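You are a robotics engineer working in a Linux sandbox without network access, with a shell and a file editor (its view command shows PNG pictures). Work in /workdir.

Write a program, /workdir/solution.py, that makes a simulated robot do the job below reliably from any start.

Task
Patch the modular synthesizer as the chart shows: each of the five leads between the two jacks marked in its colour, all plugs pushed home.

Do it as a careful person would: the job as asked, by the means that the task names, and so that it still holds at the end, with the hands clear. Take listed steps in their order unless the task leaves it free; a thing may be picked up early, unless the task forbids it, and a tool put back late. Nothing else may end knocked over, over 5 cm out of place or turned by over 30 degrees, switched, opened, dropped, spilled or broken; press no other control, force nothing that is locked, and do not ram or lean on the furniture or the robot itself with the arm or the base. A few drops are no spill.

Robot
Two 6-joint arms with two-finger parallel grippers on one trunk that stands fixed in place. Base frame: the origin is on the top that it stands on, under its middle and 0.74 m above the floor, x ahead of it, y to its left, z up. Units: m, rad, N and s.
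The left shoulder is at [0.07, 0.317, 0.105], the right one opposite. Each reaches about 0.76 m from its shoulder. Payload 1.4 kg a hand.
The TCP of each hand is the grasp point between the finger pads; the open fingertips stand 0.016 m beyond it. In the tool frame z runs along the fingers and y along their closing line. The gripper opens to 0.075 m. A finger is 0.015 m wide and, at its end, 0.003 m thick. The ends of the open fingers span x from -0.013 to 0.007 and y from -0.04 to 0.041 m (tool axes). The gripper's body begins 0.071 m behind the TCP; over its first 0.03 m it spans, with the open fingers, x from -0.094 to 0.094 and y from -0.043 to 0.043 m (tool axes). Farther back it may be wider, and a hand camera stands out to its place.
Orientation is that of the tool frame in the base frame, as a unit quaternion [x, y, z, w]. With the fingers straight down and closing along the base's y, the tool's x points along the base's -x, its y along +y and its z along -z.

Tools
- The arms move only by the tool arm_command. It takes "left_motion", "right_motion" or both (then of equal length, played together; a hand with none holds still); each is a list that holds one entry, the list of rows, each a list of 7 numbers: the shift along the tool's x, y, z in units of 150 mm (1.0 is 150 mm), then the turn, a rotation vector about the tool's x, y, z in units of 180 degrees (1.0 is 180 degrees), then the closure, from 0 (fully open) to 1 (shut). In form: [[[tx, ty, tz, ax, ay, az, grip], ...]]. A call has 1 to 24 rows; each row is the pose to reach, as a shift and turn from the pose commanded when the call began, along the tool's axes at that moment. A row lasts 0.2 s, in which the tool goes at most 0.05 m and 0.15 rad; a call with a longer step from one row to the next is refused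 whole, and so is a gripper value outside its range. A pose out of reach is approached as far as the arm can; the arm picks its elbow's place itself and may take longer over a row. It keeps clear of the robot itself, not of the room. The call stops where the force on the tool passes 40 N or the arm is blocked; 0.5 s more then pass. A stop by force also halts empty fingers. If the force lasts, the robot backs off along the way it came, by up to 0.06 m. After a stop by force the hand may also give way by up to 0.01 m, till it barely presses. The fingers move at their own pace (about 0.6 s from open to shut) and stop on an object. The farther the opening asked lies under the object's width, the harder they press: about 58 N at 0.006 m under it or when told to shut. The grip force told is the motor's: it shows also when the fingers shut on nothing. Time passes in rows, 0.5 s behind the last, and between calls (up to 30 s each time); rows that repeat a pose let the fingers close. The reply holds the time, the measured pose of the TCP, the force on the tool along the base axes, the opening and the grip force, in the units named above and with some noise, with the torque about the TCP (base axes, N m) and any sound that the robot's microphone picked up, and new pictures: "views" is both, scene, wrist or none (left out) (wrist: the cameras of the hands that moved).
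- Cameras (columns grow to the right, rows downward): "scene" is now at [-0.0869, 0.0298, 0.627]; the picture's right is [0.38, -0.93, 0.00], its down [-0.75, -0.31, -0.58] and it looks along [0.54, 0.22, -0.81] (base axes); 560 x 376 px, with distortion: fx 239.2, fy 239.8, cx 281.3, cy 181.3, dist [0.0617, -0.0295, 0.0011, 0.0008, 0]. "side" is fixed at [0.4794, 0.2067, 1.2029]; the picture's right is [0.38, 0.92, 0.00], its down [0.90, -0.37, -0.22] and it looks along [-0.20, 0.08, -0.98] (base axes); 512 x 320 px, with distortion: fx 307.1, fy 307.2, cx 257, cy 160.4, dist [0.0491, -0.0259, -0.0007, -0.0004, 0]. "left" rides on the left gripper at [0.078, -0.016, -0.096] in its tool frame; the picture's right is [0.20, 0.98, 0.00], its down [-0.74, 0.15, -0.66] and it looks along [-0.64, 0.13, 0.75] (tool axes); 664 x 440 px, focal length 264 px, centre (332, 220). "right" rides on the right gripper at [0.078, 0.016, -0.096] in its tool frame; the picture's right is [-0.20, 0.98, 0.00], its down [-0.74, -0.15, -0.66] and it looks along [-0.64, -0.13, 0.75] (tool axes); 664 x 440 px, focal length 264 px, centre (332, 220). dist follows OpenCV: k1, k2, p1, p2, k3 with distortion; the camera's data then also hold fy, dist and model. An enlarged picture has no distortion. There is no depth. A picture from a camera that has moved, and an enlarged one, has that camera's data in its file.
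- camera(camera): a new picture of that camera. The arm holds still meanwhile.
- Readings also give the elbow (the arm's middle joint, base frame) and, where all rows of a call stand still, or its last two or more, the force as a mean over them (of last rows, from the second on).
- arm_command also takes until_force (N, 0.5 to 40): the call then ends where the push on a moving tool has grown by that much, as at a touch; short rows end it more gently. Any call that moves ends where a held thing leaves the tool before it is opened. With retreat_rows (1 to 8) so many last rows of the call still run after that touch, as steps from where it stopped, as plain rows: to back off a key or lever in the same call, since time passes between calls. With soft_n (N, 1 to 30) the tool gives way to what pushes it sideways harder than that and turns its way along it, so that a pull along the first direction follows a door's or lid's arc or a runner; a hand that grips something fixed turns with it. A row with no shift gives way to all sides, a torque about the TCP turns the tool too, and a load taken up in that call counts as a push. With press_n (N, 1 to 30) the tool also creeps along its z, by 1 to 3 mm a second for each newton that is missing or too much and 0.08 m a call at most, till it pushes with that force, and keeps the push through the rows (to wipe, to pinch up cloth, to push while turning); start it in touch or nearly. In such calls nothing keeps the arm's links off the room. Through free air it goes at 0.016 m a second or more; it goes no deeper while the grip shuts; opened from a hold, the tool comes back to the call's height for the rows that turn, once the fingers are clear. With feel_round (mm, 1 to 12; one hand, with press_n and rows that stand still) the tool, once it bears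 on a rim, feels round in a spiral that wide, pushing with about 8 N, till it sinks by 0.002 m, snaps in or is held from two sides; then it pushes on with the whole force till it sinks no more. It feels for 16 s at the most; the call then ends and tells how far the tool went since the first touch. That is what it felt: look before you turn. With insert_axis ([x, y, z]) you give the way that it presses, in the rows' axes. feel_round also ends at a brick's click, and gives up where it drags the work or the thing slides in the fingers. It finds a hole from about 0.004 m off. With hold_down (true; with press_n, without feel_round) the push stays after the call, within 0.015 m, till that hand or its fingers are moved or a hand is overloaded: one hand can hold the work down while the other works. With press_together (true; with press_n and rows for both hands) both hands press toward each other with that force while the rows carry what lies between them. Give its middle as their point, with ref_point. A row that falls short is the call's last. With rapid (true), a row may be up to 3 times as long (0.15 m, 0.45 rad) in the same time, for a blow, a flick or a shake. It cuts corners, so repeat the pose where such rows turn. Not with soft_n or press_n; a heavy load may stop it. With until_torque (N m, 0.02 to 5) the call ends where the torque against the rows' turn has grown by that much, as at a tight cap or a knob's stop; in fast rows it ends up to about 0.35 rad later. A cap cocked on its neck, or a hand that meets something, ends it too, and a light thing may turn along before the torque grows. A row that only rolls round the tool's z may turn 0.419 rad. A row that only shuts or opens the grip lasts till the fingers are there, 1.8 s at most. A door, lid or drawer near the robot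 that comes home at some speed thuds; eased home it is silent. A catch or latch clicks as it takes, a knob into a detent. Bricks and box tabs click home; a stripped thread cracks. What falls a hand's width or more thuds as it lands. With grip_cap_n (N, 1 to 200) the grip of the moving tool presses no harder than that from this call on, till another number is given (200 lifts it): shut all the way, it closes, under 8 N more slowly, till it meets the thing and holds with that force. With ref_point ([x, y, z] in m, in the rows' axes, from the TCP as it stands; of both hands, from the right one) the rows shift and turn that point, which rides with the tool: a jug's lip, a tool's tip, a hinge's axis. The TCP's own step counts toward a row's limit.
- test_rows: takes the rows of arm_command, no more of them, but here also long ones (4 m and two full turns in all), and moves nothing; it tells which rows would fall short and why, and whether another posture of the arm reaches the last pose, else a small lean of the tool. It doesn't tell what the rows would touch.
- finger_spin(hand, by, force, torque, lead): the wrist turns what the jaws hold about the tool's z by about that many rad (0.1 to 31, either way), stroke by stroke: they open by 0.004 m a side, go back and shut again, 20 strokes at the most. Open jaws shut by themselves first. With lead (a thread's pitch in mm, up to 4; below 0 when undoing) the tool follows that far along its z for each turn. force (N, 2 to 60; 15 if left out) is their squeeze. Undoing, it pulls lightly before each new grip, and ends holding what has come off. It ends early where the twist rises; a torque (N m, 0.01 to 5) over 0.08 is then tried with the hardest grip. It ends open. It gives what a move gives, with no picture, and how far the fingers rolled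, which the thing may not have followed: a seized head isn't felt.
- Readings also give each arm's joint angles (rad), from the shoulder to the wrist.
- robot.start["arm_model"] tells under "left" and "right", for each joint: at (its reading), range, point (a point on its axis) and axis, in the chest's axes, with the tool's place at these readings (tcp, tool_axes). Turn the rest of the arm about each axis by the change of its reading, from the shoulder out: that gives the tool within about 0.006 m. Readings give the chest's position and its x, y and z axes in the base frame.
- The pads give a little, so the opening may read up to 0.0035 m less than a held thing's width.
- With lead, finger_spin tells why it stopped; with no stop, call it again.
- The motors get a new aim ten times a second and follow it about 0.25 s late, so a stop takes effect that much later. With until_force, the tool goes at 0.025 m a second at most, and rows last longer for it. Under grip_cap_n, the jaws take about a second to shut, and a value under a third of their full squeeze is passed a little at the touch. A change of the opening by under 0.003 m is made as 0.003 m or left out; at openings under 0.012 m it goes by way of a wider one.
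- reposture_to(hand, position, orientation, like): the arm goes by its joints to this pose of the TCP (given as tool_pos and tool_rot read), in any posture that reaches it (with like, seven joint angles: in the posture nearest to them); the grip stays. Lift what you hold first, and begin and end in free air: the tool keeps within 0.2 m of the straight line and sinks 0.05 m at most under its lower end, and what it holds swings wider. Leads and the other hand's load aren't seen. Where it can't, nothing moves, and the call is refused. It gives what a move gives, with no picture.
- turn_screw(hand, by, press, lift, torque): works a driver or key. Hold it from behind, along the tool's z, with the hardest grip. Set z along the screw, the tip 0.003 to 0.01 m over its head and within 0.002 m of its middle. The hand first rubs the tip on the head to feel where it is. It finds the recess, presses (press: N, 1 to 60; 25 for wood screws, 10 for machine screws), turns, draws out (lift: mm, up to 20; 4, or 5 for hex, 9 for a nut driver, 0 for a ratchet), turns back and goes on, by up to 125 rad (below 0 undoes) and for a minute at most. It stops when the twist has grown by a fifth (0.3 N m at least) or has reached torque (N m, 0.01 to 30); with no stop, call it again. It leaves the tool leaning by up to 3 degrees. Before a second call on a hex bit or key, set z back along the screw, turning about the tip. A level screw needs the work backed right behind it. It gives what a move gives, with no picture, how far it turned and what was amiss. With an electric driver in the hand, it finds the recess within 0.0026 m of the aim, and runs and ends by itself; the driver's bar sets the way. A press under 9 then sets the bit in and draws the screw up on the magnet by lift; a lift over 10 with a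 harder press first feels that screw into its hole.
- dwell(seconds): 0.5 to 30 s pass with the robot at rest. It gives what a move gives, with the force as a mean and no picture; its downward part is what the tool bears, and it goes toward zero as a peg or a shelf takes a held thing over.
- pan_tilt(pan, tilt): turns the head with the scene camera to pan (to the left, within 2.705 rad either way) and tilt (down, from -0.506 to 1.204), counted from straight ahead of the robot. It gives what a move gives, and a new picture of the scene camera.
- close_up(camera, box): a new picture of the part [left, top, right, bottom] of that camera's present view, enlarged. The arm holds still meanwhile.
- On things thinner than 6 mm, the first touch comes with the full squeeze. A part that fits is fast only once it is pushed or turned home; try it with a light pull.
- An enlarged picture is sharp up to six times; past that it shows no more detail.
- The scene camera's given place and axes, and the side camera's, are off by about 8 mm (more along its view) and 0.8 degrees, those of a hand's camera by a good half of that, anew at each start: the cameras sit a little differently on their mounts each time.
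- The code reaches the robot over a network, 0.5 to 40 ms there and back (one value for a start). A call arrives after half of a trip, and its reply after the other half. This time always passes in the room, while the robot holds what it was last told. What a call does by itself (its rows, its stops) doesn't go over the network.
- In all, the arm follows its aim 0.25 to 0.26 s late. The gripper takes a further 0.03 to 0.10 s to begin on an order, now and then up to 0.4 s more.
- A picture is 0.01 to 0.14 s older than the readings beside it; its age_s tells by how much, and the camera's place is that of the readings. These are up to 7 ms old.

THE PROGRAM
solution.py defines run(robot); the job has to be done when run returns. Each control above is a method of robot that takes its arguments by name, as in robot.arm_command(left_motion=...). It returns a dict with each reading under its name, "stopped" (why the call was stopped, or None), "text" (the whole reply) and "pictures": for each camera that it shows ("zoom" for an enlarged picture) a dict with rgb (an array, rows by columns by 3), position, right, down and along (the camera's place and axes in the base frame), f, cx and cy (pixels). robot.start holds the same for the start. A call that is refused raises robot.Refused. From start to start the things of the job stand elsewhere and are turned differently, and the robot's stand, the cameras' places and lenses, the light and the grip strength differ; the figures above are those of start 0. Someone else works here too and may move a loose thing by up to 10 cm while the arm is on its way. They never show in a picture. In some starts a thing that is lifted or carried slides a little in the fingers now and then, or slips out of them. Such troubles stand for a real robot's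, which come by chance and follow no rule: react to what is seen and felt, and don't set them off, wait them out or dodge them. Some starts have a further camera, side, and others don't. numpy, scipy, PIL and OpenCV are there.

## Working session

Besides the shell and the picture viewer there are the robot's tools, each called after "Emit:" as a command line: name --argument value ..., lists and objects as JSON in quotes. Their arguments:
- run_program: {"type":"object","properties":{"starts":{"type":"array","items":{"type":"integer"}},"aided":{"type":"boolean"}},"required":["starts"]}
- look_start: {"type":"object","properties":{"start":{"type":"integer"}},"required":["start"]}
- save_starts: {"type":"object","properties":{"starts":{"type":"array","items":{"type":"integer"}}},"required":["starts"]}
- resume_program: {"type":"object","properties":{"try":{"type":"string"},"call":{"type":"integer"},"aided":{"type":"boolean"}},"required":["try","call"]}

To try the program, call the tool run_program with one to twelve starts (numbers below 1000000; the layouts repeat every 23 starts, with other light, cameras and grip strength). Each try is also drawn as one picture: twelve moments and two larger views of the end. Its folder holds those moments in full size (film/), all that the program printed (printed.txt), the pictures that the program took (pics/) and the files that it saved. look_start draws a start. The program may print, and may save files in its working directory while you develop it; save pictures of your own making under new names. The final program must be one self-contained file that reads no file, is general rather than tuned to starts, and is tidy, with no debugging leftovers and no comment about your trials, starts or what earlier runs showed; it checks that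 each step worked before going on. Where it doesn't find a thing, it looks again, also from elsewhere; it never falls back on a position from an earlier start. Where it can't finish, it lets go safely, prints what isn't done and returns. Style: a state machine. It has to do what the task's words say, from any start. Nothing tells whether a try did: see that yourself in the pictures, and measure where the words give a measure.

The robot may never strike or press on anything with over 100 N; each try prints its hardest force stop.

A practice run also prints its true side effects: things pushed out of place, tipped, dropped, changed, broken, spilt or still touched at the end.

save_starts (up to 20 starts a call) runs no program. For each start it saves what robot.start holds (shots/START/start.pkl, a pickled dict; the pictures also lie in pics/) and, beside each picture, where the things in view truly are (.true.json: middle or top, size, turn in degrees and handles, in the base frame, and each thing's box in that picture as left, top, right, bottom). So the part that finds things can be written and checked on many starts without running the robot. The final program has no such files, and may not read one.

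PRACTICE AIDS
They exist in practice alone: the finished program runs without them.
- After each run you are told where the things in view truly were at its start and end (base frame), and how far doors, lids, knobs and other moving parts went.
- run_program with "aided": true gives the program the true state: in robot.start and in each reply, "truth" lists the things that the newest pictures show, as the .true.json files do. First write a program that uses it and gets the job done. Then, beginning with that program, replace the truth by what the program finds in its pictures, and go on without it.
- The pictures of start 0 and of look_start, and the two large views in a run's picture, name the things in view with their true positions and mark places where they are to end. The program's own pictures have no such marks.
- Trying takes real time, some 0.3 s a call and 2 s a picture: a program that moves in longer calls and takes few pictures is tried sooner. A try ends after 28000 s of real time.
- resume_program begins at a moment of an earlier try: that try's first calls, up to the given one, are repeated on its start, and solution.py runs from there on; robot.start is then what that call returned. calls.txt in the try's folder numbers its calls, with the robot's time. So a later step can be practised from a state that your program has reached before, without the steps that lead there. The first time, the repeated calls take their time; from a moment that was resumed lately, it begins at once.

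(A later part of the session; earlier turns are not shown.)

```bash
cd /workdir && cat src/h_job.py
```

```text
# ------------------------------------------------------------------ the job

ORDER = ["yellow", "purple", "green", "blue", "red"]
HOME_RISE, SNAG_LAG, STUCK_LAG, CLEAR_HEIGHT = 0.0017, 0.012, 0.013, 0.21
MOST_STEPS, MOST_HITCHES, MOST_SETBACKS, MOST_HAULS = 1500, 12, 40, 7
# Within this distance of its axis and below this height, a cord may touch the left arm's foot.
FOOT_ROOM, FOOT_HEIGHT = 0.066, 0.16
# The least opening that the fingers read when they have shut on each part of a lead.
THINNEST = {PINCH_AT: 0.0100, CORD_AT: 0.0006, SHAFT_AT: 0.0024}
# A plug that lies farther out than this may swing off the table when its lead is taken by the other end.
BRINK = 0.37
# Places round the synthesizer to look at, in the panel's frame.
SPOTS = [(0.14, 0.34), (0.06, 0.23), (0.06, -0.23), (0.12, -0.40), (0.2, 0.48), (-0.1, 0.28), (-0.1, -0.28)]
# Ways out from under a cord: a move towards the camera's side (m), a lean that way and a turn (degrees).
SHEDS = [(-0.10, -35, 0), (0.10, 25, 0), (0.03, 10, 70), (0.03, 10, -70), (-0.06, -35, 50), (-0.06, -35, -50)]


def post(arm, direction, reach, height, tilt):
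    """A pose with the hand stretched out from its arm's foot, tipped outwards by `tilt` degrees."""
    return Pose(arm.kin.base + reach * heading(direction) + UP * height, hand_rot(direction + np.pi, -np.radians(tilt)))


def plumb_line(arm, heights):
    """The poses within reach at these heights over the arm's aim."""
    return [pose for pose in (arm.kin.eased(arm.aim.shifted(UP * height)) for height in heights) if pose]


class Job:
    """The state machine. Each state is a method that returns the next state, or None at the end."""

    def __init__(self, robot):
        self.robot, self.head = robot, Head(robot)
        self.left, self.right = Arm(robot, "left"), Arm(robot, "right")
        self.room = Room([self.left, self.right])
        self.rest = {self.left: post(self.left, 1.52, 0.36, 0.18, 17), self.right: post(self.right, -0.26, 0.22, 0.22, 20)}
        self.marked, self.whereabouts, self.home = {}, {}, set()
        self.hitches, self.tries, self.presses, self.doubts = Counter(), Counter(), Counter(), Counter()
        self.hauls, self.tried_points, self.haul_way = Counter(), [], None
        self.setbacks = self.snags = 0
        self.clutter, self.eyes, self.shunned_rots, self.shunned_spots = np.zeros((0, 3)), [], [], []
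        self.arm, self.pinch_at = self.left, PINCH_AT
        self.colour = self.jack = self.grip = self.held = self.cord = self.spot = None
        self.panel = self.head_panel = self.stance = self.outwards = None
        self.depth, self.farther = 0.0, np.zeros(3)
        self.sighted, self.in_doubt, self.inspected = False, False, True

    # -- helpers

    def attempt(self, step, most):
        """Count a try at a step for the present plug."""
        self.tries[step] += 1
        if self.tries[step] > most:
            raise Hitch(f"too many tries to {step}")

    def holding(self):
        return self.arm.jaws == 0 and THINNEST[self.pinch_at] < self.arm.opening < 0.0165

    def check_hold(self):
        if not self.holding():
            raise Hitch("the plug has slipped")

    def seated_ends(self):
        return [jack for jack in self.marked[self.colour] if jack in self.room.seated]

    def home_plugs(self):
        return [(jack, self.room.seated[jack]) for jack in self.home]

    def may_fetch(self):
        return bool(self.seated_ends()) and self.hauls[self.colour] < MOST_HAULS

    def cord_in_front(self):
        """Whether the cord has to lie on the camera's side; behind the fingers, one that runs sideways jams the swing."""
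        return bool(self.seated_ends() or self.tries["jammed"])

    def proceed(self, arm, path):
        """Follow a path in stretches, the shortest among the cords; back off where something holds the hand back."""
        laden = self.held is not None and arm is self.arm
        path, k = [arm.aim] + path, 1
        while k < len(path):
            free = takewhile(lambda pose: not self.room.may_hook(arm, pose), path[k - 1:k + (3 if laden else 8)])
            end = k + max(len(list(free)) - 1, 1)
            arm.follow(path[k:end], step=0.045, turn=0.145)
            if np.linalg.norm(arm.pose.p - arm.aim.p) > SNAG_LAG:
                arm.follow(path[max(k - 3, 0):end][::-1], step=0.045, turn=0.145)
                arm.settle()
                raise Snag(arm)
            if laden:
                self.cord = self.cord.moved(arm.aim)
                self.check_hold()
            k = end

    def travel(self, arm, goal):
        laden = self.held is not None and arm is self.arm
        path = goal and self.room.route(arm, goal, *((self.held, self.cord) if laden else ()))[0]
        if not path:
            raise Hitch("no way there")
        self.proceed(arm, path)
        if np.linalg.norm(arm.pose.p - goal.p) > 0.025:
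            raise Hitch("the arm did not get there")

    def make_way(self, arm):
        """Take the other arm out of this one's way."""
        if arm is self.left and np.linalg.norm(self.right.aim.p - self.rest[self.right].p) > 0.03:
            self.travel(self.right, self.rest[self.right])
        if arm is self.right and (self.left.aim.p[1] < 0.25 or self.left.aim.p[2] < 0.15):
            self.travel(self.left, post(self.left, 0.3, 0.24, 0.27, 30))

    def go_to_rest(self):
        for arm in (self.right, self.left):
            self.travel(arm, self.rest[arm])

    def pinch(self, grip, steps):
        """From just above a grip, go along the fingers till their tips bear, at most `steps` beyond it, and shut them."""
        arm, ahead = grip.arm, grip.arm.pose.R[:, 2]
        arm.shift(ahead * (LOW + 0.004 * bool(steps)), step=0.008)
        for _ in range(steps):
            if arm.lag(ahead) > 0.0045:
                break
            arm.shift(ahead * 0.003)
        if steps or arm.lag(ahead) > 0.0045:
            preload = 0.0025 + (grip.opening / 2 - grip.radius) * abs(arm.pose.R[2, 1])
            arm.shift(ahead * (preload - arm.lag(ahead)))
        self.pinch_at = grip.at
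        arm.set_jaws(0.0, hold=2, grip_cap_n=200)

    def take_cord(self):
        """Come down to the chosen grip on a cord, guided by the panel as it is seen from over there, and shut the fingers."""
        arm, grip, self.panel = self.left, self.grip, self.room.panel
        self.travel(arm, hover_pose(arm, grip.pose))
        with suppress(Hitch):
            self.measure_panel(afresh=True)
        low = backed(self.panel * self.room.panel.inverse() * grip.pose, LOW)
        arm.go(arm.corrected(low), step=0.015)
        arm.go(arm.corrected(low))
        self.pinch(grip, 0 if grip.afloat(self.room) else 4)

    def meet_case(self, pivot, wanted):
        """Push the lightly held plug on till its tip is felt or seen to bear on the case; tells the swing from there."""
        arm, before = self.left, self.held
        arm.go(pivot.pose(0, 0.003), step=0.008)
        for _ in range(4):
            if arm.lag(pivot.push) > 0.005 or not self.holding():
                break
            self.held = copy(before)
            with suppress(Hitch):
                self.measure_held()
            if self.held.score > 0.65 and pivot.sign * (pitch_in_hand(before) - pitch_in_hand(self.held)) > 0.12:
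                break
            self.held = before
            arm.shift(pivot.push * 0.009, step=0.005)
        ahead = (arm.pose.out(self.held.tip) - pivot.spot) @ pivot.push
        return Pivot(self.held, wanted, (pivot.spot + ahead * pivot.push) * [1, 1, 0], pivot.push, pivot.leans[0], pivot.sign)

    def swing(self, pivot, wanted):
        """Push the lightly held plug through its swing, as far as it goes with ease."""
        arm, beyond = self.left, 0.004
        for shares in ((0.1, 0.2, 0.3), (0.4, 0.5), (0.6, 0.7), (0.8, 0.9), (1.0,)):
            self.check_hold()
            self.held = plug_in_hand(self.colour, wanted + 0.1 * pivot.sign, pivot.pinch, pivot.length)
            if shares[0] > 0.1 and arm.lag(pivot.push) > STUCK_LAG:
                return
            arm.follow([pivot.pose(share, beyond) for share in shares], step=0.007, turn=0.06)
        expected = self.held
        for _ in range(3):
            self.measure_held()
            short = pivot.sign * (pitch_in_hand(self.held) - wanted)
            if short < 0.06 or arm.lag(pivot.push) > STUCK_LAG + 0.004 * (short < 0.3):
                return
            arm.shift(pivot.push * min(short * pivot.length, 0.012), step=0.005)
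            self.held = expected

    def leave_case(self, pivot):
        """Draw the swung plug back from the case; where the hand may have come up under a cord, the way that it came."""
        arm, room = self.left, self.room
        arm.shift(-pivot.push * (arm.lag(pivot.push) + 0.01), step=0.015)
        way = arm.kin.sweep([arm.aim, pivot.pose(0.4, -0.025), pivot.pose(0.4, -0.1)]) if room.overhang(arm, pivot.pose(1)) else []
        way = list(takewhile(lambda pose: room.clearance(arm, pose, 0.014) > 0 and self.cord.moved(pose).strain(self.held) < 0.005, way))
        self.proceed(arm, way or [arm.aim.shifted(-0.015 * pivot.push)])

    def push(self, rest, sunk, force):
        """Push the held plug down its jack, `sunk` below the command `rest`; tells how far below that it is then."""
        return self.left.bear(rest, self.held.middle, -self.panel.R[:, 2], sunk, force)

    def feed(self, force):
        """Ease the command back to where the held plug is; if its tip seems to be in the jack, after a push."""
        arm, down = self.left, -self.panel.R[:, 2]
        rest = arm.aim.shifted(-down * arm.lag(down, self.held.middle))
        if self.tip_over_jack()[2] < -0.003:
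            self.push(rest, self.push(rest, 0.002, force), 1.0)
        else:
            arm.go(rest, step=0.004)

    def measure_held(self):
        """See how the plug sits in the hand; where a cord or a shadow hides it, it is taken to sit as it did just before.

        `farther` corrects its distance from the camera, where a picture tells least.
        """
        arm = self.left
        self.check_hold()
        view = arm.look(arm.pose.out(self.held.point(0.040)), 3.6)
        view.pose = arm.mount
        held = held_plug(view, self.held.shifted(-self.farther))
        if self.held.score > 0.6 and held.score < (0.4 if held.axis @ self.held.axis > 0.85 else 0.7):
            self.held.score -= 0.1
        elif held.score < 0.4:
            raise Hitch("no plug seen in the hand")
        else:
            self.held = held.shifted(self.farther)

    def measure_panel(self, afresh=False):
        """Find the panel in the left hand's picture, `afresh` if the hand has come from elsewhere since it was seen last.

        Gives the picture, and whether it showed the panel.
        """
        view, jacks, plugs = self.left.look(), self.room.free_jacks(), self.home_plugs()
        if afresh:
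            panel, seen = panel_near(view, self.panel, self.left.pose.p, jacks, plugs)
        else:
            panel, seen = fit_panel(view, self.panel, jacks, 0.02, plugs)
        if seen:
            self.panel = panel
        elif afresh:
            raise Hitch("the jacks are not seen")
        return view, bool(seen)

    def room_near(self, arm, place):
        """The room as a hand sees it, if the case is near a place and in its sight."""
        room = self.room
        if room.case_distance(place) > 0.06:
            return room
        panel, seen = panel_near(arm.look(), room.panel, place, room.free_jacks(), tilt_doubt=0.04)
        return room.as_seen(panel) if len(seen) > 3 and np.linalg.norm(panel.into(place) - room.panel.into(place)) < 0.028 else room

    def tip_over_jack(self):
        return self.panel.into(self.left.pose.out(self.held.tip)) - jack_place(self.jack)

    def has_entered(self):
        """Look whether the held plug's tip is down in its jack, and note it if so."""
        self.measure_panel()
        *aside, height = self.tip_over_jack()
        if height < -0.0055 and np.hypot(*aside) < 0.008:
            self.room.seated[self.jack], self.depth = self.colour, -height
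        return self.jack in self.room.seated

    def choose_grip(self, plugs, room, view=None):
        """Choose a plug, a hand and a grip, to put it in or else to move it; tells whether there is any.

        With the `view` from over the present grip, the choice heeds what lies round the plug and stays near that grip.
        """
        best, detour, present = (np.inf, None), 1.0 + self.tries["move the plug"], view and self.grip
        colours = [colour for colour in ORDER if colour != self.colour or not self.seated_ends()]
        ways = [(self.left, PINCH_AT, True, 0.0)]
        ways += [(arm, at, False, detour + 1.2 * (at != PINCH_AT)) for at in RADIUS_AT for arm in room.arms]
        for plug in plugs:
            around = room.as_seen(room.panel.shifted(room.intrusion(plug)))
            litter = litter_round(view, plug, colours) if view else ()
            risk = 2 * (1 - plug.score) + 3 * any(other.middle[0] > max(plug.middle[0], BRINK) for other in plugs)
            for arm, at, to_insert, extra in ways:
                for gaps, narrow in pad_gaps(at):
                    grip = Grip(arm, plug, at, gaps, to_insert)
                    cost = risk + extra + narrow + 0.6 * self.tries[arm.side, at]
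                    cost += 0.3 * bool(present and (arm, at) != (present.arm, present.at))
                    if cost < best[0]:
                        effort, grip.pose = best_grip(around, grip, 3.0 * self.cord_in_front(),
                                                      present.pose.R if present and arm is present.arm else None,
                                                      self.shunned_rots, litter, best[0] - cost)
                        best = (cost + effort, grip) if grip.pose else best
        if best[1]:
            self.grip, self.whereabouts[self.colour] = best[1], best[1].plug.middle
        return bool(best[1])

    def choose_cord(self, cords):
        """Choose a grip on one of these caught cords, another at each try, and the way to draw it; tells whether there is any."""
        panel, turn = self.room.panel, self.presses[self.jack] - 1
        for k in range(turn, turn + len(cords)):
            point, way, side = cords[k % len(cords)]
            self.grip = cord_grip(self.left, panel.out(point), panel.R @ way, pad_gaps(CORD_AT)[0][0])
            _, self.grip.pose = best_grip(self.room, self.grip, present=self.left.pose.R)
            if self.grip.pose:
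                self.outwards = panel.R @ unit((side + 0.3 * way) * [1, 1, 0] + 0.6 * UP)
                return True
        return False

    def trace_cords(self, direction):
        """The cords of the plugs that are home, from the left hand's views on both sides of a bearing from its foot."""
        arm, room, views = self.left, self.room, []
        self.make_way(arm)
        self.arm, arm.jaws = arm, 0.012
< truncated lines 291-523 >
... 0.02)[0], step=0.015)
        return self.take_aim

    def take_aim(self):
        """Over the jack, see where the plug sits in the hand and where the panel lies under it."""
        self.attempt("meet the jack", 5)
        arm, pitch = self.left, pitch_in_hand(self.held)
        self.measure_held()
        self.measure_panel(afresh=True)
        tipped = max(entry_pose(arm, self.panel, self.held, self.stance, self.jack, h)[1] for h in (0.004, -ENTRY_DEPTH))
        if abs(pitch_in_hand(self.held) - pitch) > 0.14 or tipped > MOST_TIPPED:
            self.proceed(arm, plumb_line(arm, (0.02, 0.04)))
            return self.turn_plug
        return self.align

    def align(self):
        """Bring the tip just over the jack, by the hand's camera."""
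        arm, arm.snapped = self.left, False
        for height in (0.012, 0.008) + (0.0055,) * 5:
            arm.go(arm.corrected(entry_pose(arm, self.panel, self.held, self.stance, self.jack, height)[0]))
            touching = arm.lag(-UP) > 0.007
            if height < 0.006 or touching:
                self.measure_panel()
                miss = np.hypot(*self.tip_over_jack()[:2])
                if miss < 0.0008 or touching:
                    break
        return self.enter if miss < 0.0025 else self.back_off

    def enter(self):
        """Feed the tip into the jack, as far as it goes with a light push."""
        arm = self.left
        arm.go(arm.corrected(entry_pose(arm, self.panel, self.held, self.stance, self.jack, -ENTRY_DEPTH)[0]), step=0.003)
        self.feed(ENTRY_FORCE)
        if self.has_entered():
            return self.check
        height, eye = self.tip_over_jack()[2], self.panel.into(arm.pose.out(arm.mount.p))[2]
        if abs(height) < 0.0055:
            change = (self.held.tip - arm.mount.p) * height / (eye - height)
            self.held, self.farther = self.held.shifted(change), self.farther + change
        return self.feel

    def feel(self):
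        """Let the tip, which bears on the jack's rim, feel round for the hole."""
        arm = self.left
        with suppress(Hitch):
            arm.go(arm.aim, hold=2, press_n=ENTRY_FORCE, feel_round=4 + self.tries["meet the jack"],
                   insert_axis=[float(v) for v in -self.panel.R[:, 2] @ arm.aim.R])
        arm.settle()
        self.feed(1.5 * ENTRY_FORCE)
        return self.check if self.has_entered() else self.back_off

    def back_off(self):
        """Lift the tip off the panel for a new try; if it does not come up, it is in the jack after all."""
        arm, start = self.left, self.left.pose
        arm.go(start.shifted(0.006 * self.panel.R[:, 2]), step=0.004)
        if arm.lag(UP) > 0.0045 and np.hypot(*self.tip_over_jack()[:2]) < 0.005:
            arm.go(start)
            self.room.seated[self.jack], self.depth = self.colour, 0.009
            return self.check
        arm.follow([start.shifted(0.012 * self.panel.R[:, 2]),
                    entry_pose(arm, self.panel, self.held, self.stance, self.jack, 0.02)[0]], step=0.008)
        return self.take_aim

    def revisit(self):
        """Come down over a plug that stands in its jack but is not home."""
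        arm, room = self.left, self.room
        self.arm, self.pinch_at, self.panel, self.depth, arm.snapped = arm, PINCH_AT, room.panel, ENTRY_DEPTH, False
        facings = arm.kin.outward(room.jack_point(self.jack)) + np.radians(np.arange(75, 286, 15))
        holds = press_holds(room, arm, room.panel, self.colour, facings, self.jack)
        if not holds:
            raise Hitch("the jack is out of reach")
        _, hold, R = min(holds, key=lambda option: option[0] + shunning(option[2], self.shunned_rots))
        self.shunned_rots.append(R)
        self.make_way(arm)
        arm.jaws = REGRIP_OPENING
        self.travel(arm, arm.kin.eased(upright_pose(room.panel, hold, R, self.jack, 0.06), 0.03))
        arm.go(entry_pose(arm, room.panel, hold, R, self.jack, 0.03)[0], step=0.015)
        self.measure_panel(afresh=True)
        arm.go(arm.corrected(entry_pose(arm, self.panel, hold, R, self.jack, 0.0)[0]), step=0.008)
        self.held = hold
        return self.check

    def check(self):
        """Open the fingers, so that the plug stands free in its jack, and see whether it is home."""
        arm = self.left
        arm.set_jaws(REGRIP_OPENING + 0.002)
        view, seen = self.measure_panel()
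        plug = standing_plug(view, self.colour, self.panel, self.jack)
        self.sighted = seen and plug.score > 0.4
        if self.sighted:
            self.depth = min(SHAFT_LENGTH - plug.rise, SHAFT_LENGTH)
        if arm.snapped and not (self.sighted and plug.rise > 2 * HOME_RISE) \
                or self.sighted and plug.rise < HOME_RISE and self.presses[self.jack] > 1 and self.tries["press the plug home"]:
            return self.withdraw
        if self.tries["press the plug home"] and self.depth > SHAFT_LENGTH - 0.008 \
                and self.choose_cord(caught_cords(view, self.panel, self.jack)):
            return self.free_cord
        return self.regrip

    def free_cord(self):
        """Draw out the cord that is caught under the standing plug's barrel and keeps it from going home."""
        arm, self.held = self.left, None
        self.hitches[self.colour] += 1
        self.proceed(arm, plumb_line(arm, (0.02, 0.04)))
        self.take_cord()
        if self.holding():
            rest, drawn = arm.pose.shifted(0.002 * UP), 0.0
            for force in np.arange(2.0, CORD_FORCE + 1, 2.0):
                drawn = max(arm.bear(rest, PINCH, self.outwards, drawn, force), 0.0)
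                if drawn > 0.015:
                    break
            arm.go(Pose(arm.pose.p + 0.006 * UP, rest.R), step=0.008, turn=0.06)
        arm.set_jaws(REGRIP_OPENING)
        return self.lift_clear

    def regrip(self):
        """Take the standing plug anew, so that the fingers do not jam it in the jack."""
        arm, room = self.left, self.room
        self.attempt("press the plug home", 5)
        facings = bearing(arm.pose.R[:, 0]) + np.radians(np.arange(-24, 25, 8))
        holds = [(cost + turn_between(R, arm.pose.R), hold, R)
                 for cost, hold, R in press_holds(room, arm, self.panel, self.colour, facings, self.jack)]
        if not holds:
            raise Hitch("no room to press the plug")
        holds.sort(key=lambda option: option[0])
        for _, hold, R in holds[:12] + holds[:1]:
            if arm.reaches([pressing_pose(arm, self.panel, hold, R, self.jack, SHAFT_LENGTH, FULL_FORCE)]):
                break
        self.held = hold
        target = upright_pose(self.panel, hold, R, self.jack, -min(self.depth + 0.004 * self.tries["missed"], SHAFT_LENGTH))
        arm.go(arm.corrected(target), step=0.006, turn=0.06)
        arm.go(arm.corrected(target))
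        arm.set_jaws(0.0, hold=2)
        if self.holding():
            return self.press
        if self.depth == SHAFT_LENGTH and not self.sighted:
            del room.seated[self.jack]
            raise Hitch("the plug has left the jack")
        self.depth = SHAFT_LENGTH
        self.tries["missed"] += 1
        return self.check

    def press(self):
        """Push straight down the jack, harder and harder, till the plug snaps home."""
        arm, arm.snapped = self.left, False
        rest, sunk, force = arm.aim, 0.0, ENTRY_FORCE
        self.presses[self.jack] += 1
        with suppress(Hitch):
            for _ in range(16):
                before, done = sunk, arm.snapped
                sunk = self.push(rest, sunk + 0.002, force)
                spare = MOST_FORCE - max(force, arm.force)
                if done or spare < 1.5 and sunk - before < 0.001 or self.depth + sunk > SHAFT_LENGTH + 0.008:
                    break
                force = max(force, 18.0) if arm.snapped else force + min(5.0 * (sunk - before < 0.003), spare / 2 + 0.5)
            sunk = self.push(rest, sunk, 2.0)
        self.depth = min(self.depth + sunk, SHAFT_LENGTH)
        return self.check

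    def withdraw(self):
        """Note the plug as home, and where the panel lies as the left arm reckons it; if that is far off, it may have moved."""
        room = self.room
        shift = (self.panel.out(jack_place(self.jack) + 0.1 * UP) - room.jack_point(self.jack)) * [1, 1, 0]
        if self.home and (np.linalg.norm(shift) > 0.02 or abs(bearing(room.panel.R.T @ self.panel.R[:, 0])) > 0.14):
            self.in_doubt = True
        else:
            room.shift(shift * 1.5 / (1 + len(room.seated)))
        self.home.add(self.jack)
        self.held, self.setbacks, self.eyes, self.shunned_spots = None, 0, [], []
        side = np.sign(room.panel.into(self.whereabouts.get(self.colour, room.panel.p))[1])
        self.whereabouts[self.colour] = room.panel.out([0.07, side * (CASE_Y + 0.07), -PANEL_Z])
        return self.lift_clear

    def lift_clear(self):
        """Raise the empty hand over the cords."""
        self.proceed(self.arm, plumb_line(self.arm, np.arange(0.02, CLEAR_HEIGHT + 0.01 - self.arm.aim.p[2], 0.02)))
        return self.choose_lead

    def shed(self):
        """Slip the hand out from under a cord that lies over it: sink, tip and move aside."""
        arm = self.arm
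        ahead, lean, turn = SHEDS[self.snags % len(SHEDS)]
        self.snags += 1
        start, facing = arm.kin.eased(arm.aim, 0.0) or arm.pose, bearing(arm.aim.R[:, 0])
        for share in (1.0, 0.7, 0.4):
            place = (start.p + share * ahead * heading(facing)) * [1, 1, 0] + 0.145 * UP
            goal = arm.kin.eased(Pose(place, hand_rot(facing + share * np.radians(turn), share * np.radians(lean))))
            if goal and self.room.clearance(arm, goal, arm.jaws) > 0.005:
                self.proceed(arm, arm.kin.sweep([start, goal]))
                break
        return self.lift_clear

    def recover(self):
        """After a hitch: lay a held plug on the table or, failing that, on what is below it; open the fingers."""
        arm, self.pinch_at = self.arm, CORD_AT
        if self.held is not None and self.holding() and self.jack not in self.room.seated:
            self.tries["recover"] += 1
            if self.tries["recover"] == 1:
                self.tries["move the plug"] = 0
                arm.set_jaws(0.0, grip_cap_n=200)
                self.proceed(arm, plumb_line(arm, (0.015, 0.03)))
                return self.lay_down
            if self.tries["recover"] == 2:
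                self.proceed(arm, list(takewhile(lambda pose: self.room.clearance(arm, pose, 0.014, self.held) > 0.002,
                                                 plumb_line(arm, -np.arange(0.01, 0.3, 0.01)))))
        if self.held is not None:
            self.whereabouts[self.colour], self.held = arm.pose.p * [1, 1, 0], None
        arm.set_jaws(WORK_OPENING, grip_cap_n=200)
        return self.lift_clear

    def inspect(self):
        """With the arms out of the way, see whether the synthesizer has moved and how the plugs sit."""
        room = self.room
        self.go_to_rest()
        self.in_doubt, self.inspected = False, True
        view = self.head.look(room.panel.p + 0.02 * UP, 0.18)
        panel, rings = fit_panel(view, search_panel(view, self.head_panel, room.free_jacks(), 0.1, 0.2), JACKS, 0.01)
        if len(rings.keys() & room.free_jacks()) < 0.6 * len(room.free_jacks()):
            return self.choose_lead
        shift, turn = (panel.p - self.head_panel.p) * [1, 1, 0], bearing(self.head_panel.R.T @ panel.R[:, 0])
        if np.linalg.norm(shift) > 0.007 or abs(turn) > 0.04:
            self.head_panel, room.panel = panel, Pose(room.panel.p + shift, exp_rot(UP * turn) @ room.panel.R)
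        plugs = {jack: standing_plug(view, colour, panel, jack) for colour in ORDER for jack in self.marked[colour]}
        usual = np.median([plug.rise for plug in plugs.values() if plug.score > 0.6] + [0.0008] * 2)
        for jack, plug in plugs.items():
            bare = rings.get(jack, 0) > 0.85 and not (plug.score > 0.75 and plug.rise > 0.008)
            if bare and plug.score < 0.4:
                room.seated.pop(jack, None)
                self.home.discard(jack)
            elif plug.score > 0.6 and not bare:
                room.seated[jack] = plug.colour
                if jack in self.home and plug.rise > usual + 0.0012 * (1 + self.doubts[jack]):
                    self.doubts[jack] += 1
                    self.home.discard(jack)
        return self.choose_lead

    def tidy(self):
        """See whether the loop of a cord hangs against the left arm's foot; if so, choose how to lay it over backwards."""
        room, kin, aims = self.room, self.left.kin, {}
        self.hauls["tidy"] += 1
        cords = self.trace_cords(0.0)
        near = {room.seated[jack] for jack, cord in cords.items() for point in cord
                if point[2] < FOOT_HEIGHT and kin.radius(point) < FOOT_ROOM}
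        for jack in (jack for jack in cords if room.seated[jack] in near):
            first, second = (room.jack_point(end) for end in self.marked[room.seated[jack]])
            across = unit(np.cross(second - first, UP))
            away = 0.12 * across * np.sign(across @ (first - kin.base)) + 0.15 * UP
            aims[jack] = partial(laying_goals, room.jack_point(jack) + away)
        return self.haul if self.choose_haul(cords, aims) else self.finish

    def finish(self):
        """Park the arms; the left one turned back, which takes its shoulder farthest from the cords."""
        self.go_to_rest()
        self.travel(self.left, post(self.left, 2.4, 0.29, 0.24, 25))
        return None

    def after(self, trouble):
        """The state that follows a hitch."""
        self.setbacks, self.in_doubt = self.setbacks + 1, bool(self.marked)
        if self.setbacks > MOST_SETBACKS and self.held is None:
            return None
        if isinstance(trouble, Snag) and self.held is None:
            self.arm = trouble.args[0]
            if self.room.seated and self.arm is self.left:
                return self.shed
        if isinstance(trouble, Snag) and self.spot is not None:
            self.shunned_spots += [self.spot, self.spot]
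        self.hitches[self.colour] += 1
        return self.recover

    def report(self):
        if not self.marked:
            print("Not done: the synthesizer or its chart was not found, so no lead is patched.")
        for colour, jacks in self.marked.items():
            missing = sum(jack not in self.home for jack in jacks)
            if missing:
                print(f"Not done: {missing} of the {colour} lead's two plugs not home.")


def run(robot):
    job = Job(robot)
    state, steps = job.survey, 0
    while state is not None:
        steps += 1
        if steps == MOST_STEPS:
            job.hitches.update(dict.fromkeys(ORDER, MOST_HITCHES))
        try:
            state = state()
        except (Hitch, robot.Refused, ValueError, cv2.error) as trouble:
            state = job.after(trouble)
    job.report()
```

```bash
cd /workdir && sed -n 286,530p src/h_job.py
```

```text
    def trace_cords(self, direction):
        """The cords of the plugs that are home, from the left hand's views on both sides of a bearing from its foot."""
        arm, room, views = self.left, self.room, []
        self.make_way(arm)
        self.arm, arm.jaws = arm, 0.012
        for side, (aside, reach) in product((1, -1), ((70, 0.2), (55, 0.27), (40, 0.2), (25, 0.27))):
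            towards = direction + side * np.radians(aside)
            pose = arm.kin.eased(Pose(arm.kin.base + reach * heading(towards) + 0.25 * UP, hand_rot(towards + side * 1.3 - 0.19)), 0.06)
            if pose and room.clearance(arm, pose, arm.jaws) > 0.015:
                self.travel(arm, pose)
                view = arm.look()
                panel, seen = panel_near(view, room.panel, room.panel.out([0, 0.06 * side, 0]), room.free_jacks(), self.home_plugs())
                if seen:
                    views.append(CordView(room, arm, view, panel))
        if len(views) < 4:
            raise Hitch("the cords are not seen well")
        return traced_cords(room, views, self.home)

    def choose_haul(self, cords, aims):
        """Choose where to take one of the traced cords and how to carry it; tells whether there is any way."""
        self.grip, self.haul_way = best_haul(self.room, self.left, cords, aims, self.tried_points)
        return bool(self.grip)

    def views(self):
        """Pictures of the table, first of where the present lead is likely to be, each with the area that it shows."""
        room, likely = self.room, self.whereabouts.get(self.colour)
        right_side = room.panel.out([0.06, -0.33, -PANEL_Z])
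        if likely is None or room.panel.into(likely)[1] < -CASE_Y:
            self.make_way(self.left)
            yield self.head.look(right_side, 0.26), right_side, 0.32
        spots = [room.panel.out([x, y, -PANEL_Z]) for x, y in SPOTS]
        if likely is not None:
            spots = [likely, likely] + sorted(spots, key=lambda spot: np.linalg.norm(spot - likely))
        for spot in spots:
            arm = self.left if self.left.kin.radius(spot) < self.right.kin.radius(spot) + 0.1 else self.right
            self.make_way(arm)
            pose = lookout(room, arm, spot, self.eyes)
            if pose:
                self.travel(arm, pose)
                self.eyes.append(pose.out(arm.mount.p))
                yield arm.look(spot, 1.1), spot, 0.2
        self.go_to_rest()
        for centre, radius in ((room.panel.p, 0.2), (right_side, 0.3)):
            yield self.head.look(centre, radius), centre, radius + 0.05

    # -- states

    def survey(self):
        """Find the synthesizer and read the chart; if that fails, with the left arm elsewhere and in a wider view."""
        self.go_to_rest()
        for aside, radius in ((0.0, 0.26), (0.0, 0.36), (0.13, 0.3), (-0.13, 0.3)):
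            view, guess = self.head.look([0.28, 0.26 + aside, 0.09], radius), Pose([0.21, 0.26 + aside, PANEL_Z], np.eye(3))
            panel, seen = fit_panel(view, search_panel(view, guess, JACKS, 0.13, 0.25), JACKS, 0.01)
            reading = read_chart(view, panel) if len(seen) >= 13 else None
            if reading:
                sight = panel.p - view.pose.p
                self.head_panel, self.room.panel = panel, Pose(panel.p, exp_rot(UP * bearing(panel.R[:, 0])))
                self.room.chart, self.marked = reading
                self.room.shift(sight * (PANEL_Z - panel.p[2]) / sight[2])
                return self.choose_lead
            self.travel(self.left, post(self.left, 1.75, 0.42, 0.14, 20))
        return self.finish

    def choose_lead(self):
        if not self.marked:
            return self.survey
        self.tries.clear()
        leads = [colour for colour in ORDER
                 if self.hitches[colour] < MOST_HITCHES and not self.home.issuperset(self.marked[colour])]
        if self.in_doubt or not leads and not self.inspected:
            return self.inspect
        if not leads:
            return self.tidy if self.home and self.hauls["tidy"] < MOST_HAULS else self.finish
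        self.colour, self.inspected = min(leads, key=lambda colour: self.hitches[colour] // 5), False
        self.jack = next((jack for jack in self.seated_ends() if jack not in self.home), None)
        return self.revisit if self.jack else self.search

    def search(self):
        self.attempt("find the plug", 6)
        for view, centre, half in islice(self.views(), 4 if self.may_fetch() else None):
            if self.choose_grip(self.room.loose_plugs(view, self.colour, centre, half)[:2], self.room):
                self.clutter = self.room.clutter(view, self.colour)
                return self.approach
        if self.may_fetch():
            return self.fetch
        self.hitches[self.colour] += 2
        raise Hitch("no plug found that can be taken")

    def fetch(self):
        """Where a lead's loose plug cannot be taken, choose how to draw it beside the case by its cord."""
        room, kin, jack = self.room, self.left.kin, self.seated_ends()[0]
        self.hauls[self.colour] += 1
        likely = self.whereabouts.get(self.colour, room.panel.p)
        cords = self.trace_cords(np.clip(kin.outward(room.jack_point(jack) + likely - kin.base), -0.5, 0.5))
        side = np.sign(jack_place(jack)[1] + 0.4 * room.panel.into(cords[jack][-1])[1])
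        place = room.panel.out([0.0, side * (CASE_Y + 0.06), -PANEL_Z])
        self.whereabouts[self.colour], self.eyes = place, []
        if not self.choose_haul(cords, {jack: partial(dragging_goals, room, place)}):
            self.whereabouts[self.colour] = cords[jack][-1] * [1, 1, 0]
            raise Hitch("the cord cannot be taken")
        return self.haul

    def haul(self):
        """Take a cord so lightly that it slips rather than pulls, carry it to its new place and let go."""
        arm, self.inspected, self.snags = self.left, False, 0
        arm.jaws = self.grip.opening
        self.take_cord()
        self.tried_points.append(self.grip.point)
        if self.holding():
            arm.set_jaws(0.0, grip_cap_n=3)
            offset = arm.aim.p - self.grip.pose.p
            with suppress(Hitch):
                self.proceed(arm, [pose.shifted(offset * 0.8 ** k) for k, pose in enumerate(self.haul_way)])
        arm.set_jaws(REGRIP_OPENING, grip_cap_n=200)
        return self.lift_clear

    def approach(self):
        """Come over the plug, and choose the grip anew by what the hand sees there."""
        self.attempt("reach the plug", 10)
        if self.may_fetch() and self.tries["reach the plug"] > 4 + self.tries["move the plug"]:
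            return self.fetch
        before, place = self.grip, self.grip.plug.middle
        arm = self.arm = before.arm
        self.make_way(arm)
        arm.jaws = WORK_OPENING
        self.travel(arm, hover_pose(arm, before.pose))
        view = arm.look(place, 1.5)
        arm.calibrate(view)
        plugs = self.room.loose_plugs(view, self.colour, place, 0.09, before.plug)[:2]
        found = plugs and self.choose_grip(plugs, self.room_near(arm, plugs[0].middle), view)
        if found and self.grip.is_near(before):
            return self.close_in
        if not found or turn_between(self.grip.pose.R, before.pose.R) > 0.6:
            self.shunned_rots.append(before.pose.R)
        return self.approach if found else self.search

    def close_in(self):
        """Come down to just over the plug, and look once more."""
        arm, plug = self.arm, self.grip.plug
        arm.jaws = self.grip.opening
        arm.go(backed(self.grip.pose, LOW))
        plugs = self.room.loose_plugs(arm.look(plug.middle, 2.0), self.colour, plug.middle, 0.04, plug)
        misses = [np.linalg.norm(seen.middle - plug.middle) + 0.02 * np.linalg.norm(seen.axis - plug.axis) for seen in plugs]
        if plugs and min(misses) < 0.02:
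            self.grip = self.grip.renewed(self.room, plugs[np.argmin(misses)])
        elif plugs and plugs[0].score > plug.score - 0.1 and self.choose_grip(plugs[:1], self.room):
            arm.go(hover_pose(arm, arm.aim.shifted(LOW * arm.aim.R[:, 2])))
            return self.approach
        arm.go(backed(self.grip.pose, LOW))
        arm.go(arm.corrected(backed(self.grip.pose, LOW)))
        return self.take

    def take(self):
        arm, grip, self.snags, self.farther, self.spot = self.arm, self.grip, 0, np.zeros(3), None
        way_up = [backed(grip.pose, LOW), hover_pose(arm, grip.pose)]
        self.pinch(grip, min(2 * self.tries[arm.side, grip.at], 4) if grip.afloat(self.room) else 5)
        if not self.holding():
            self.tries[arm.side, grip.at] += 1
            self.shunned_rots.append(grip.pose.R)
            arm.set_jaws(max(grip.opening, arm.opening + 0.006))
            arm.follow(way_up)
            return self.approach
        self.held = plug_in_hand(self.colour, pitch_in_hand(grip.plug.moved(grip.pose.inverse())), PINCH, grip.at)
        seated, self.shunned_rots = self.seated_ends(), []
        end = self.room.jack_point(seated[0], PLUG_LENGTH - SHAFT_LENGTH) if seated else grip.plug.point(0.15)
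        self.cord = Cord(arm.kin, arm.aim, end, bool(seated), wrap(bearing(-grip.plug.axis) - bearing(end - arm.aim.p)))
        self.proceed(arm, way_up)
        return self.choose_jack if grip.to_insert else self.lay_down

    def lay_down(self):
        """Put the held plug on the table, where the left hand can take it afresh."""
        self.attempt("move the plug", 4)
        arm = self.arm
        drop = best_drop(self.room, arm, self.held, self.cord, self.clutter, self.cord_in_front())
        if drop is None:
            raise Hitch("no place to lay the plug")
        plug = self.held.moved(drop)
        self.travel(arm, hover_pose(arm, drop))
        self.whereabouts[self.colour] = plug.middle
        arm.follow([backed(drop, LOW), drop], step=0.012)
        arm.set_jaws(WORK_OPENING)
        self.held = None
        arm.follow([backed(drop, LOW), hover_pose(arm, drop)])
        if self.in_doubt:
            return self.lift_clear
        self.make_way(self.left)
        plug = Plug(self.colour, plug.middle * [1, 1, 0] + UP * BARREL_RADIUS, heading(bearing(plug.axis)), 1.0)
        return self.approach if self.choose_grip([plug], self.room) else self.search

    def choose_jack(self):
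        """The first plug of a lead goes where it leaves the second one near the case, with cord to spare."""
        side = np.sign(self.room.panel.into(self.grip.plug.middle)[1])
        free = [jack for jack in self.marked[self.colour] if jack not in self.room.seated]
        self.jack = min(free, key=lambda jack: abs(CASE_Y - side * jack_place(jack)[1] - 0.11))
        self.measure_held()
        return self.turn_plug

    def turn_plug(self):
        """Swing the plug in the fingers, against a side of the case, till it points along them."""
        arm, room, swings = self.left, self.room, self.tries["turn the plug"]
        inwards = -heading(arm.kin.outward(room.jack_point(self.jack)))
        panel = self.panel if self.tries["meet the jack"] else room.panel.shifted(0.008 * inwards)
        wanted = np.radians(np.interp(arm.kin.radius(panel.out(jack_place(self.jack))), [0.09, 0.145], [0, 7]))
        if -0.25 < pitch_in_hand(self.held) < 0.5:
            ideal = plug_in_hand(self.colour, wanted, pinch_on(self.held), np.linalg.norm(self.held.tip - pinch_on(self.held)))
            cost, self.stance = best_stance(room, arm, panel, self.held, self.cord, self.jack)
            if cost < best_stance(room, arm, panel, ideal, self.cord, self.jack)[0] + 0.4 * (swings + 1):
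                return self.carry
        if swings > self.tries["jammed"] and pitch_in_hand(self.held) > 0.4:
            self.tries["jammed"] = swings
            return self.lay_down
        self.attempt("turn the plug", 5)
        pivot = best_pivot(room, arm, self.held, self.cord, wanted, self.clutter, self.shunned_spots)
        if pivot is None:
            raise Hitch("no room to turn the plug")
        self.travel(arm, pivot.pose(0, -0.022))
        arm.set_jaws(0.0, grip_cap_n=2)
        with suppress(Hitch):
            self.swing(self.meet_case(pivot, wanted), wanted)
        arm.set_jaws(0.0, hold=1, grip_cap_n=200)
        self.spot = pivot.spot
        self.leave_case(pivot)
        self.measure_held()
        if pitch_in_hand(self.held) < -0.25:
            self.shunned_spots.append(pivot.spot)
        return self.turn_plug

    def carry(self):
        """Bring the plug over its jack; where the loop could fall against the arm's foot, with the cord turned away from it."""
        arm, room = self.left, self.room
        self.panel, height = room.panel, 0.06 if room.seated else 0.035
        if room.loop_side(self.cord, self.jack) and not self.tries["meet the jack"]:
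            side = np.sign(room.panel.into(arm.pose.p)[1] - jack_place(self.jack)[1])
            for jack, facing in (((2 - 2 * side, 2), 75), (self.jack, 105)):
                R = hand_rot(arm.kin.outward(room.jack_point(jack)) - side * np.radians(facing))
                self.travel(arm, arm.kin.eased(upright_pose(room.panel, self.held, R, jack, height), 0.03))
        self.travel(arm, arm.kin.eased(upright_pose(room.panel, self.held, self.stance, self.jack, height), 0.03))
        arm.go(entry_pose(arm, room.panel, self.held, self.stance, self.jack, 0.02)[0], step=0.015)
        return self.take_aim

    def take_aim(self):
        """Over the jack, see where the plug sits in the hand and where the panel lies under it."""
        self.attempt("meet the jack", 5)
        arm, pitch = self.left, pitch_in_hand(self.held)
        self.measure_held()
```

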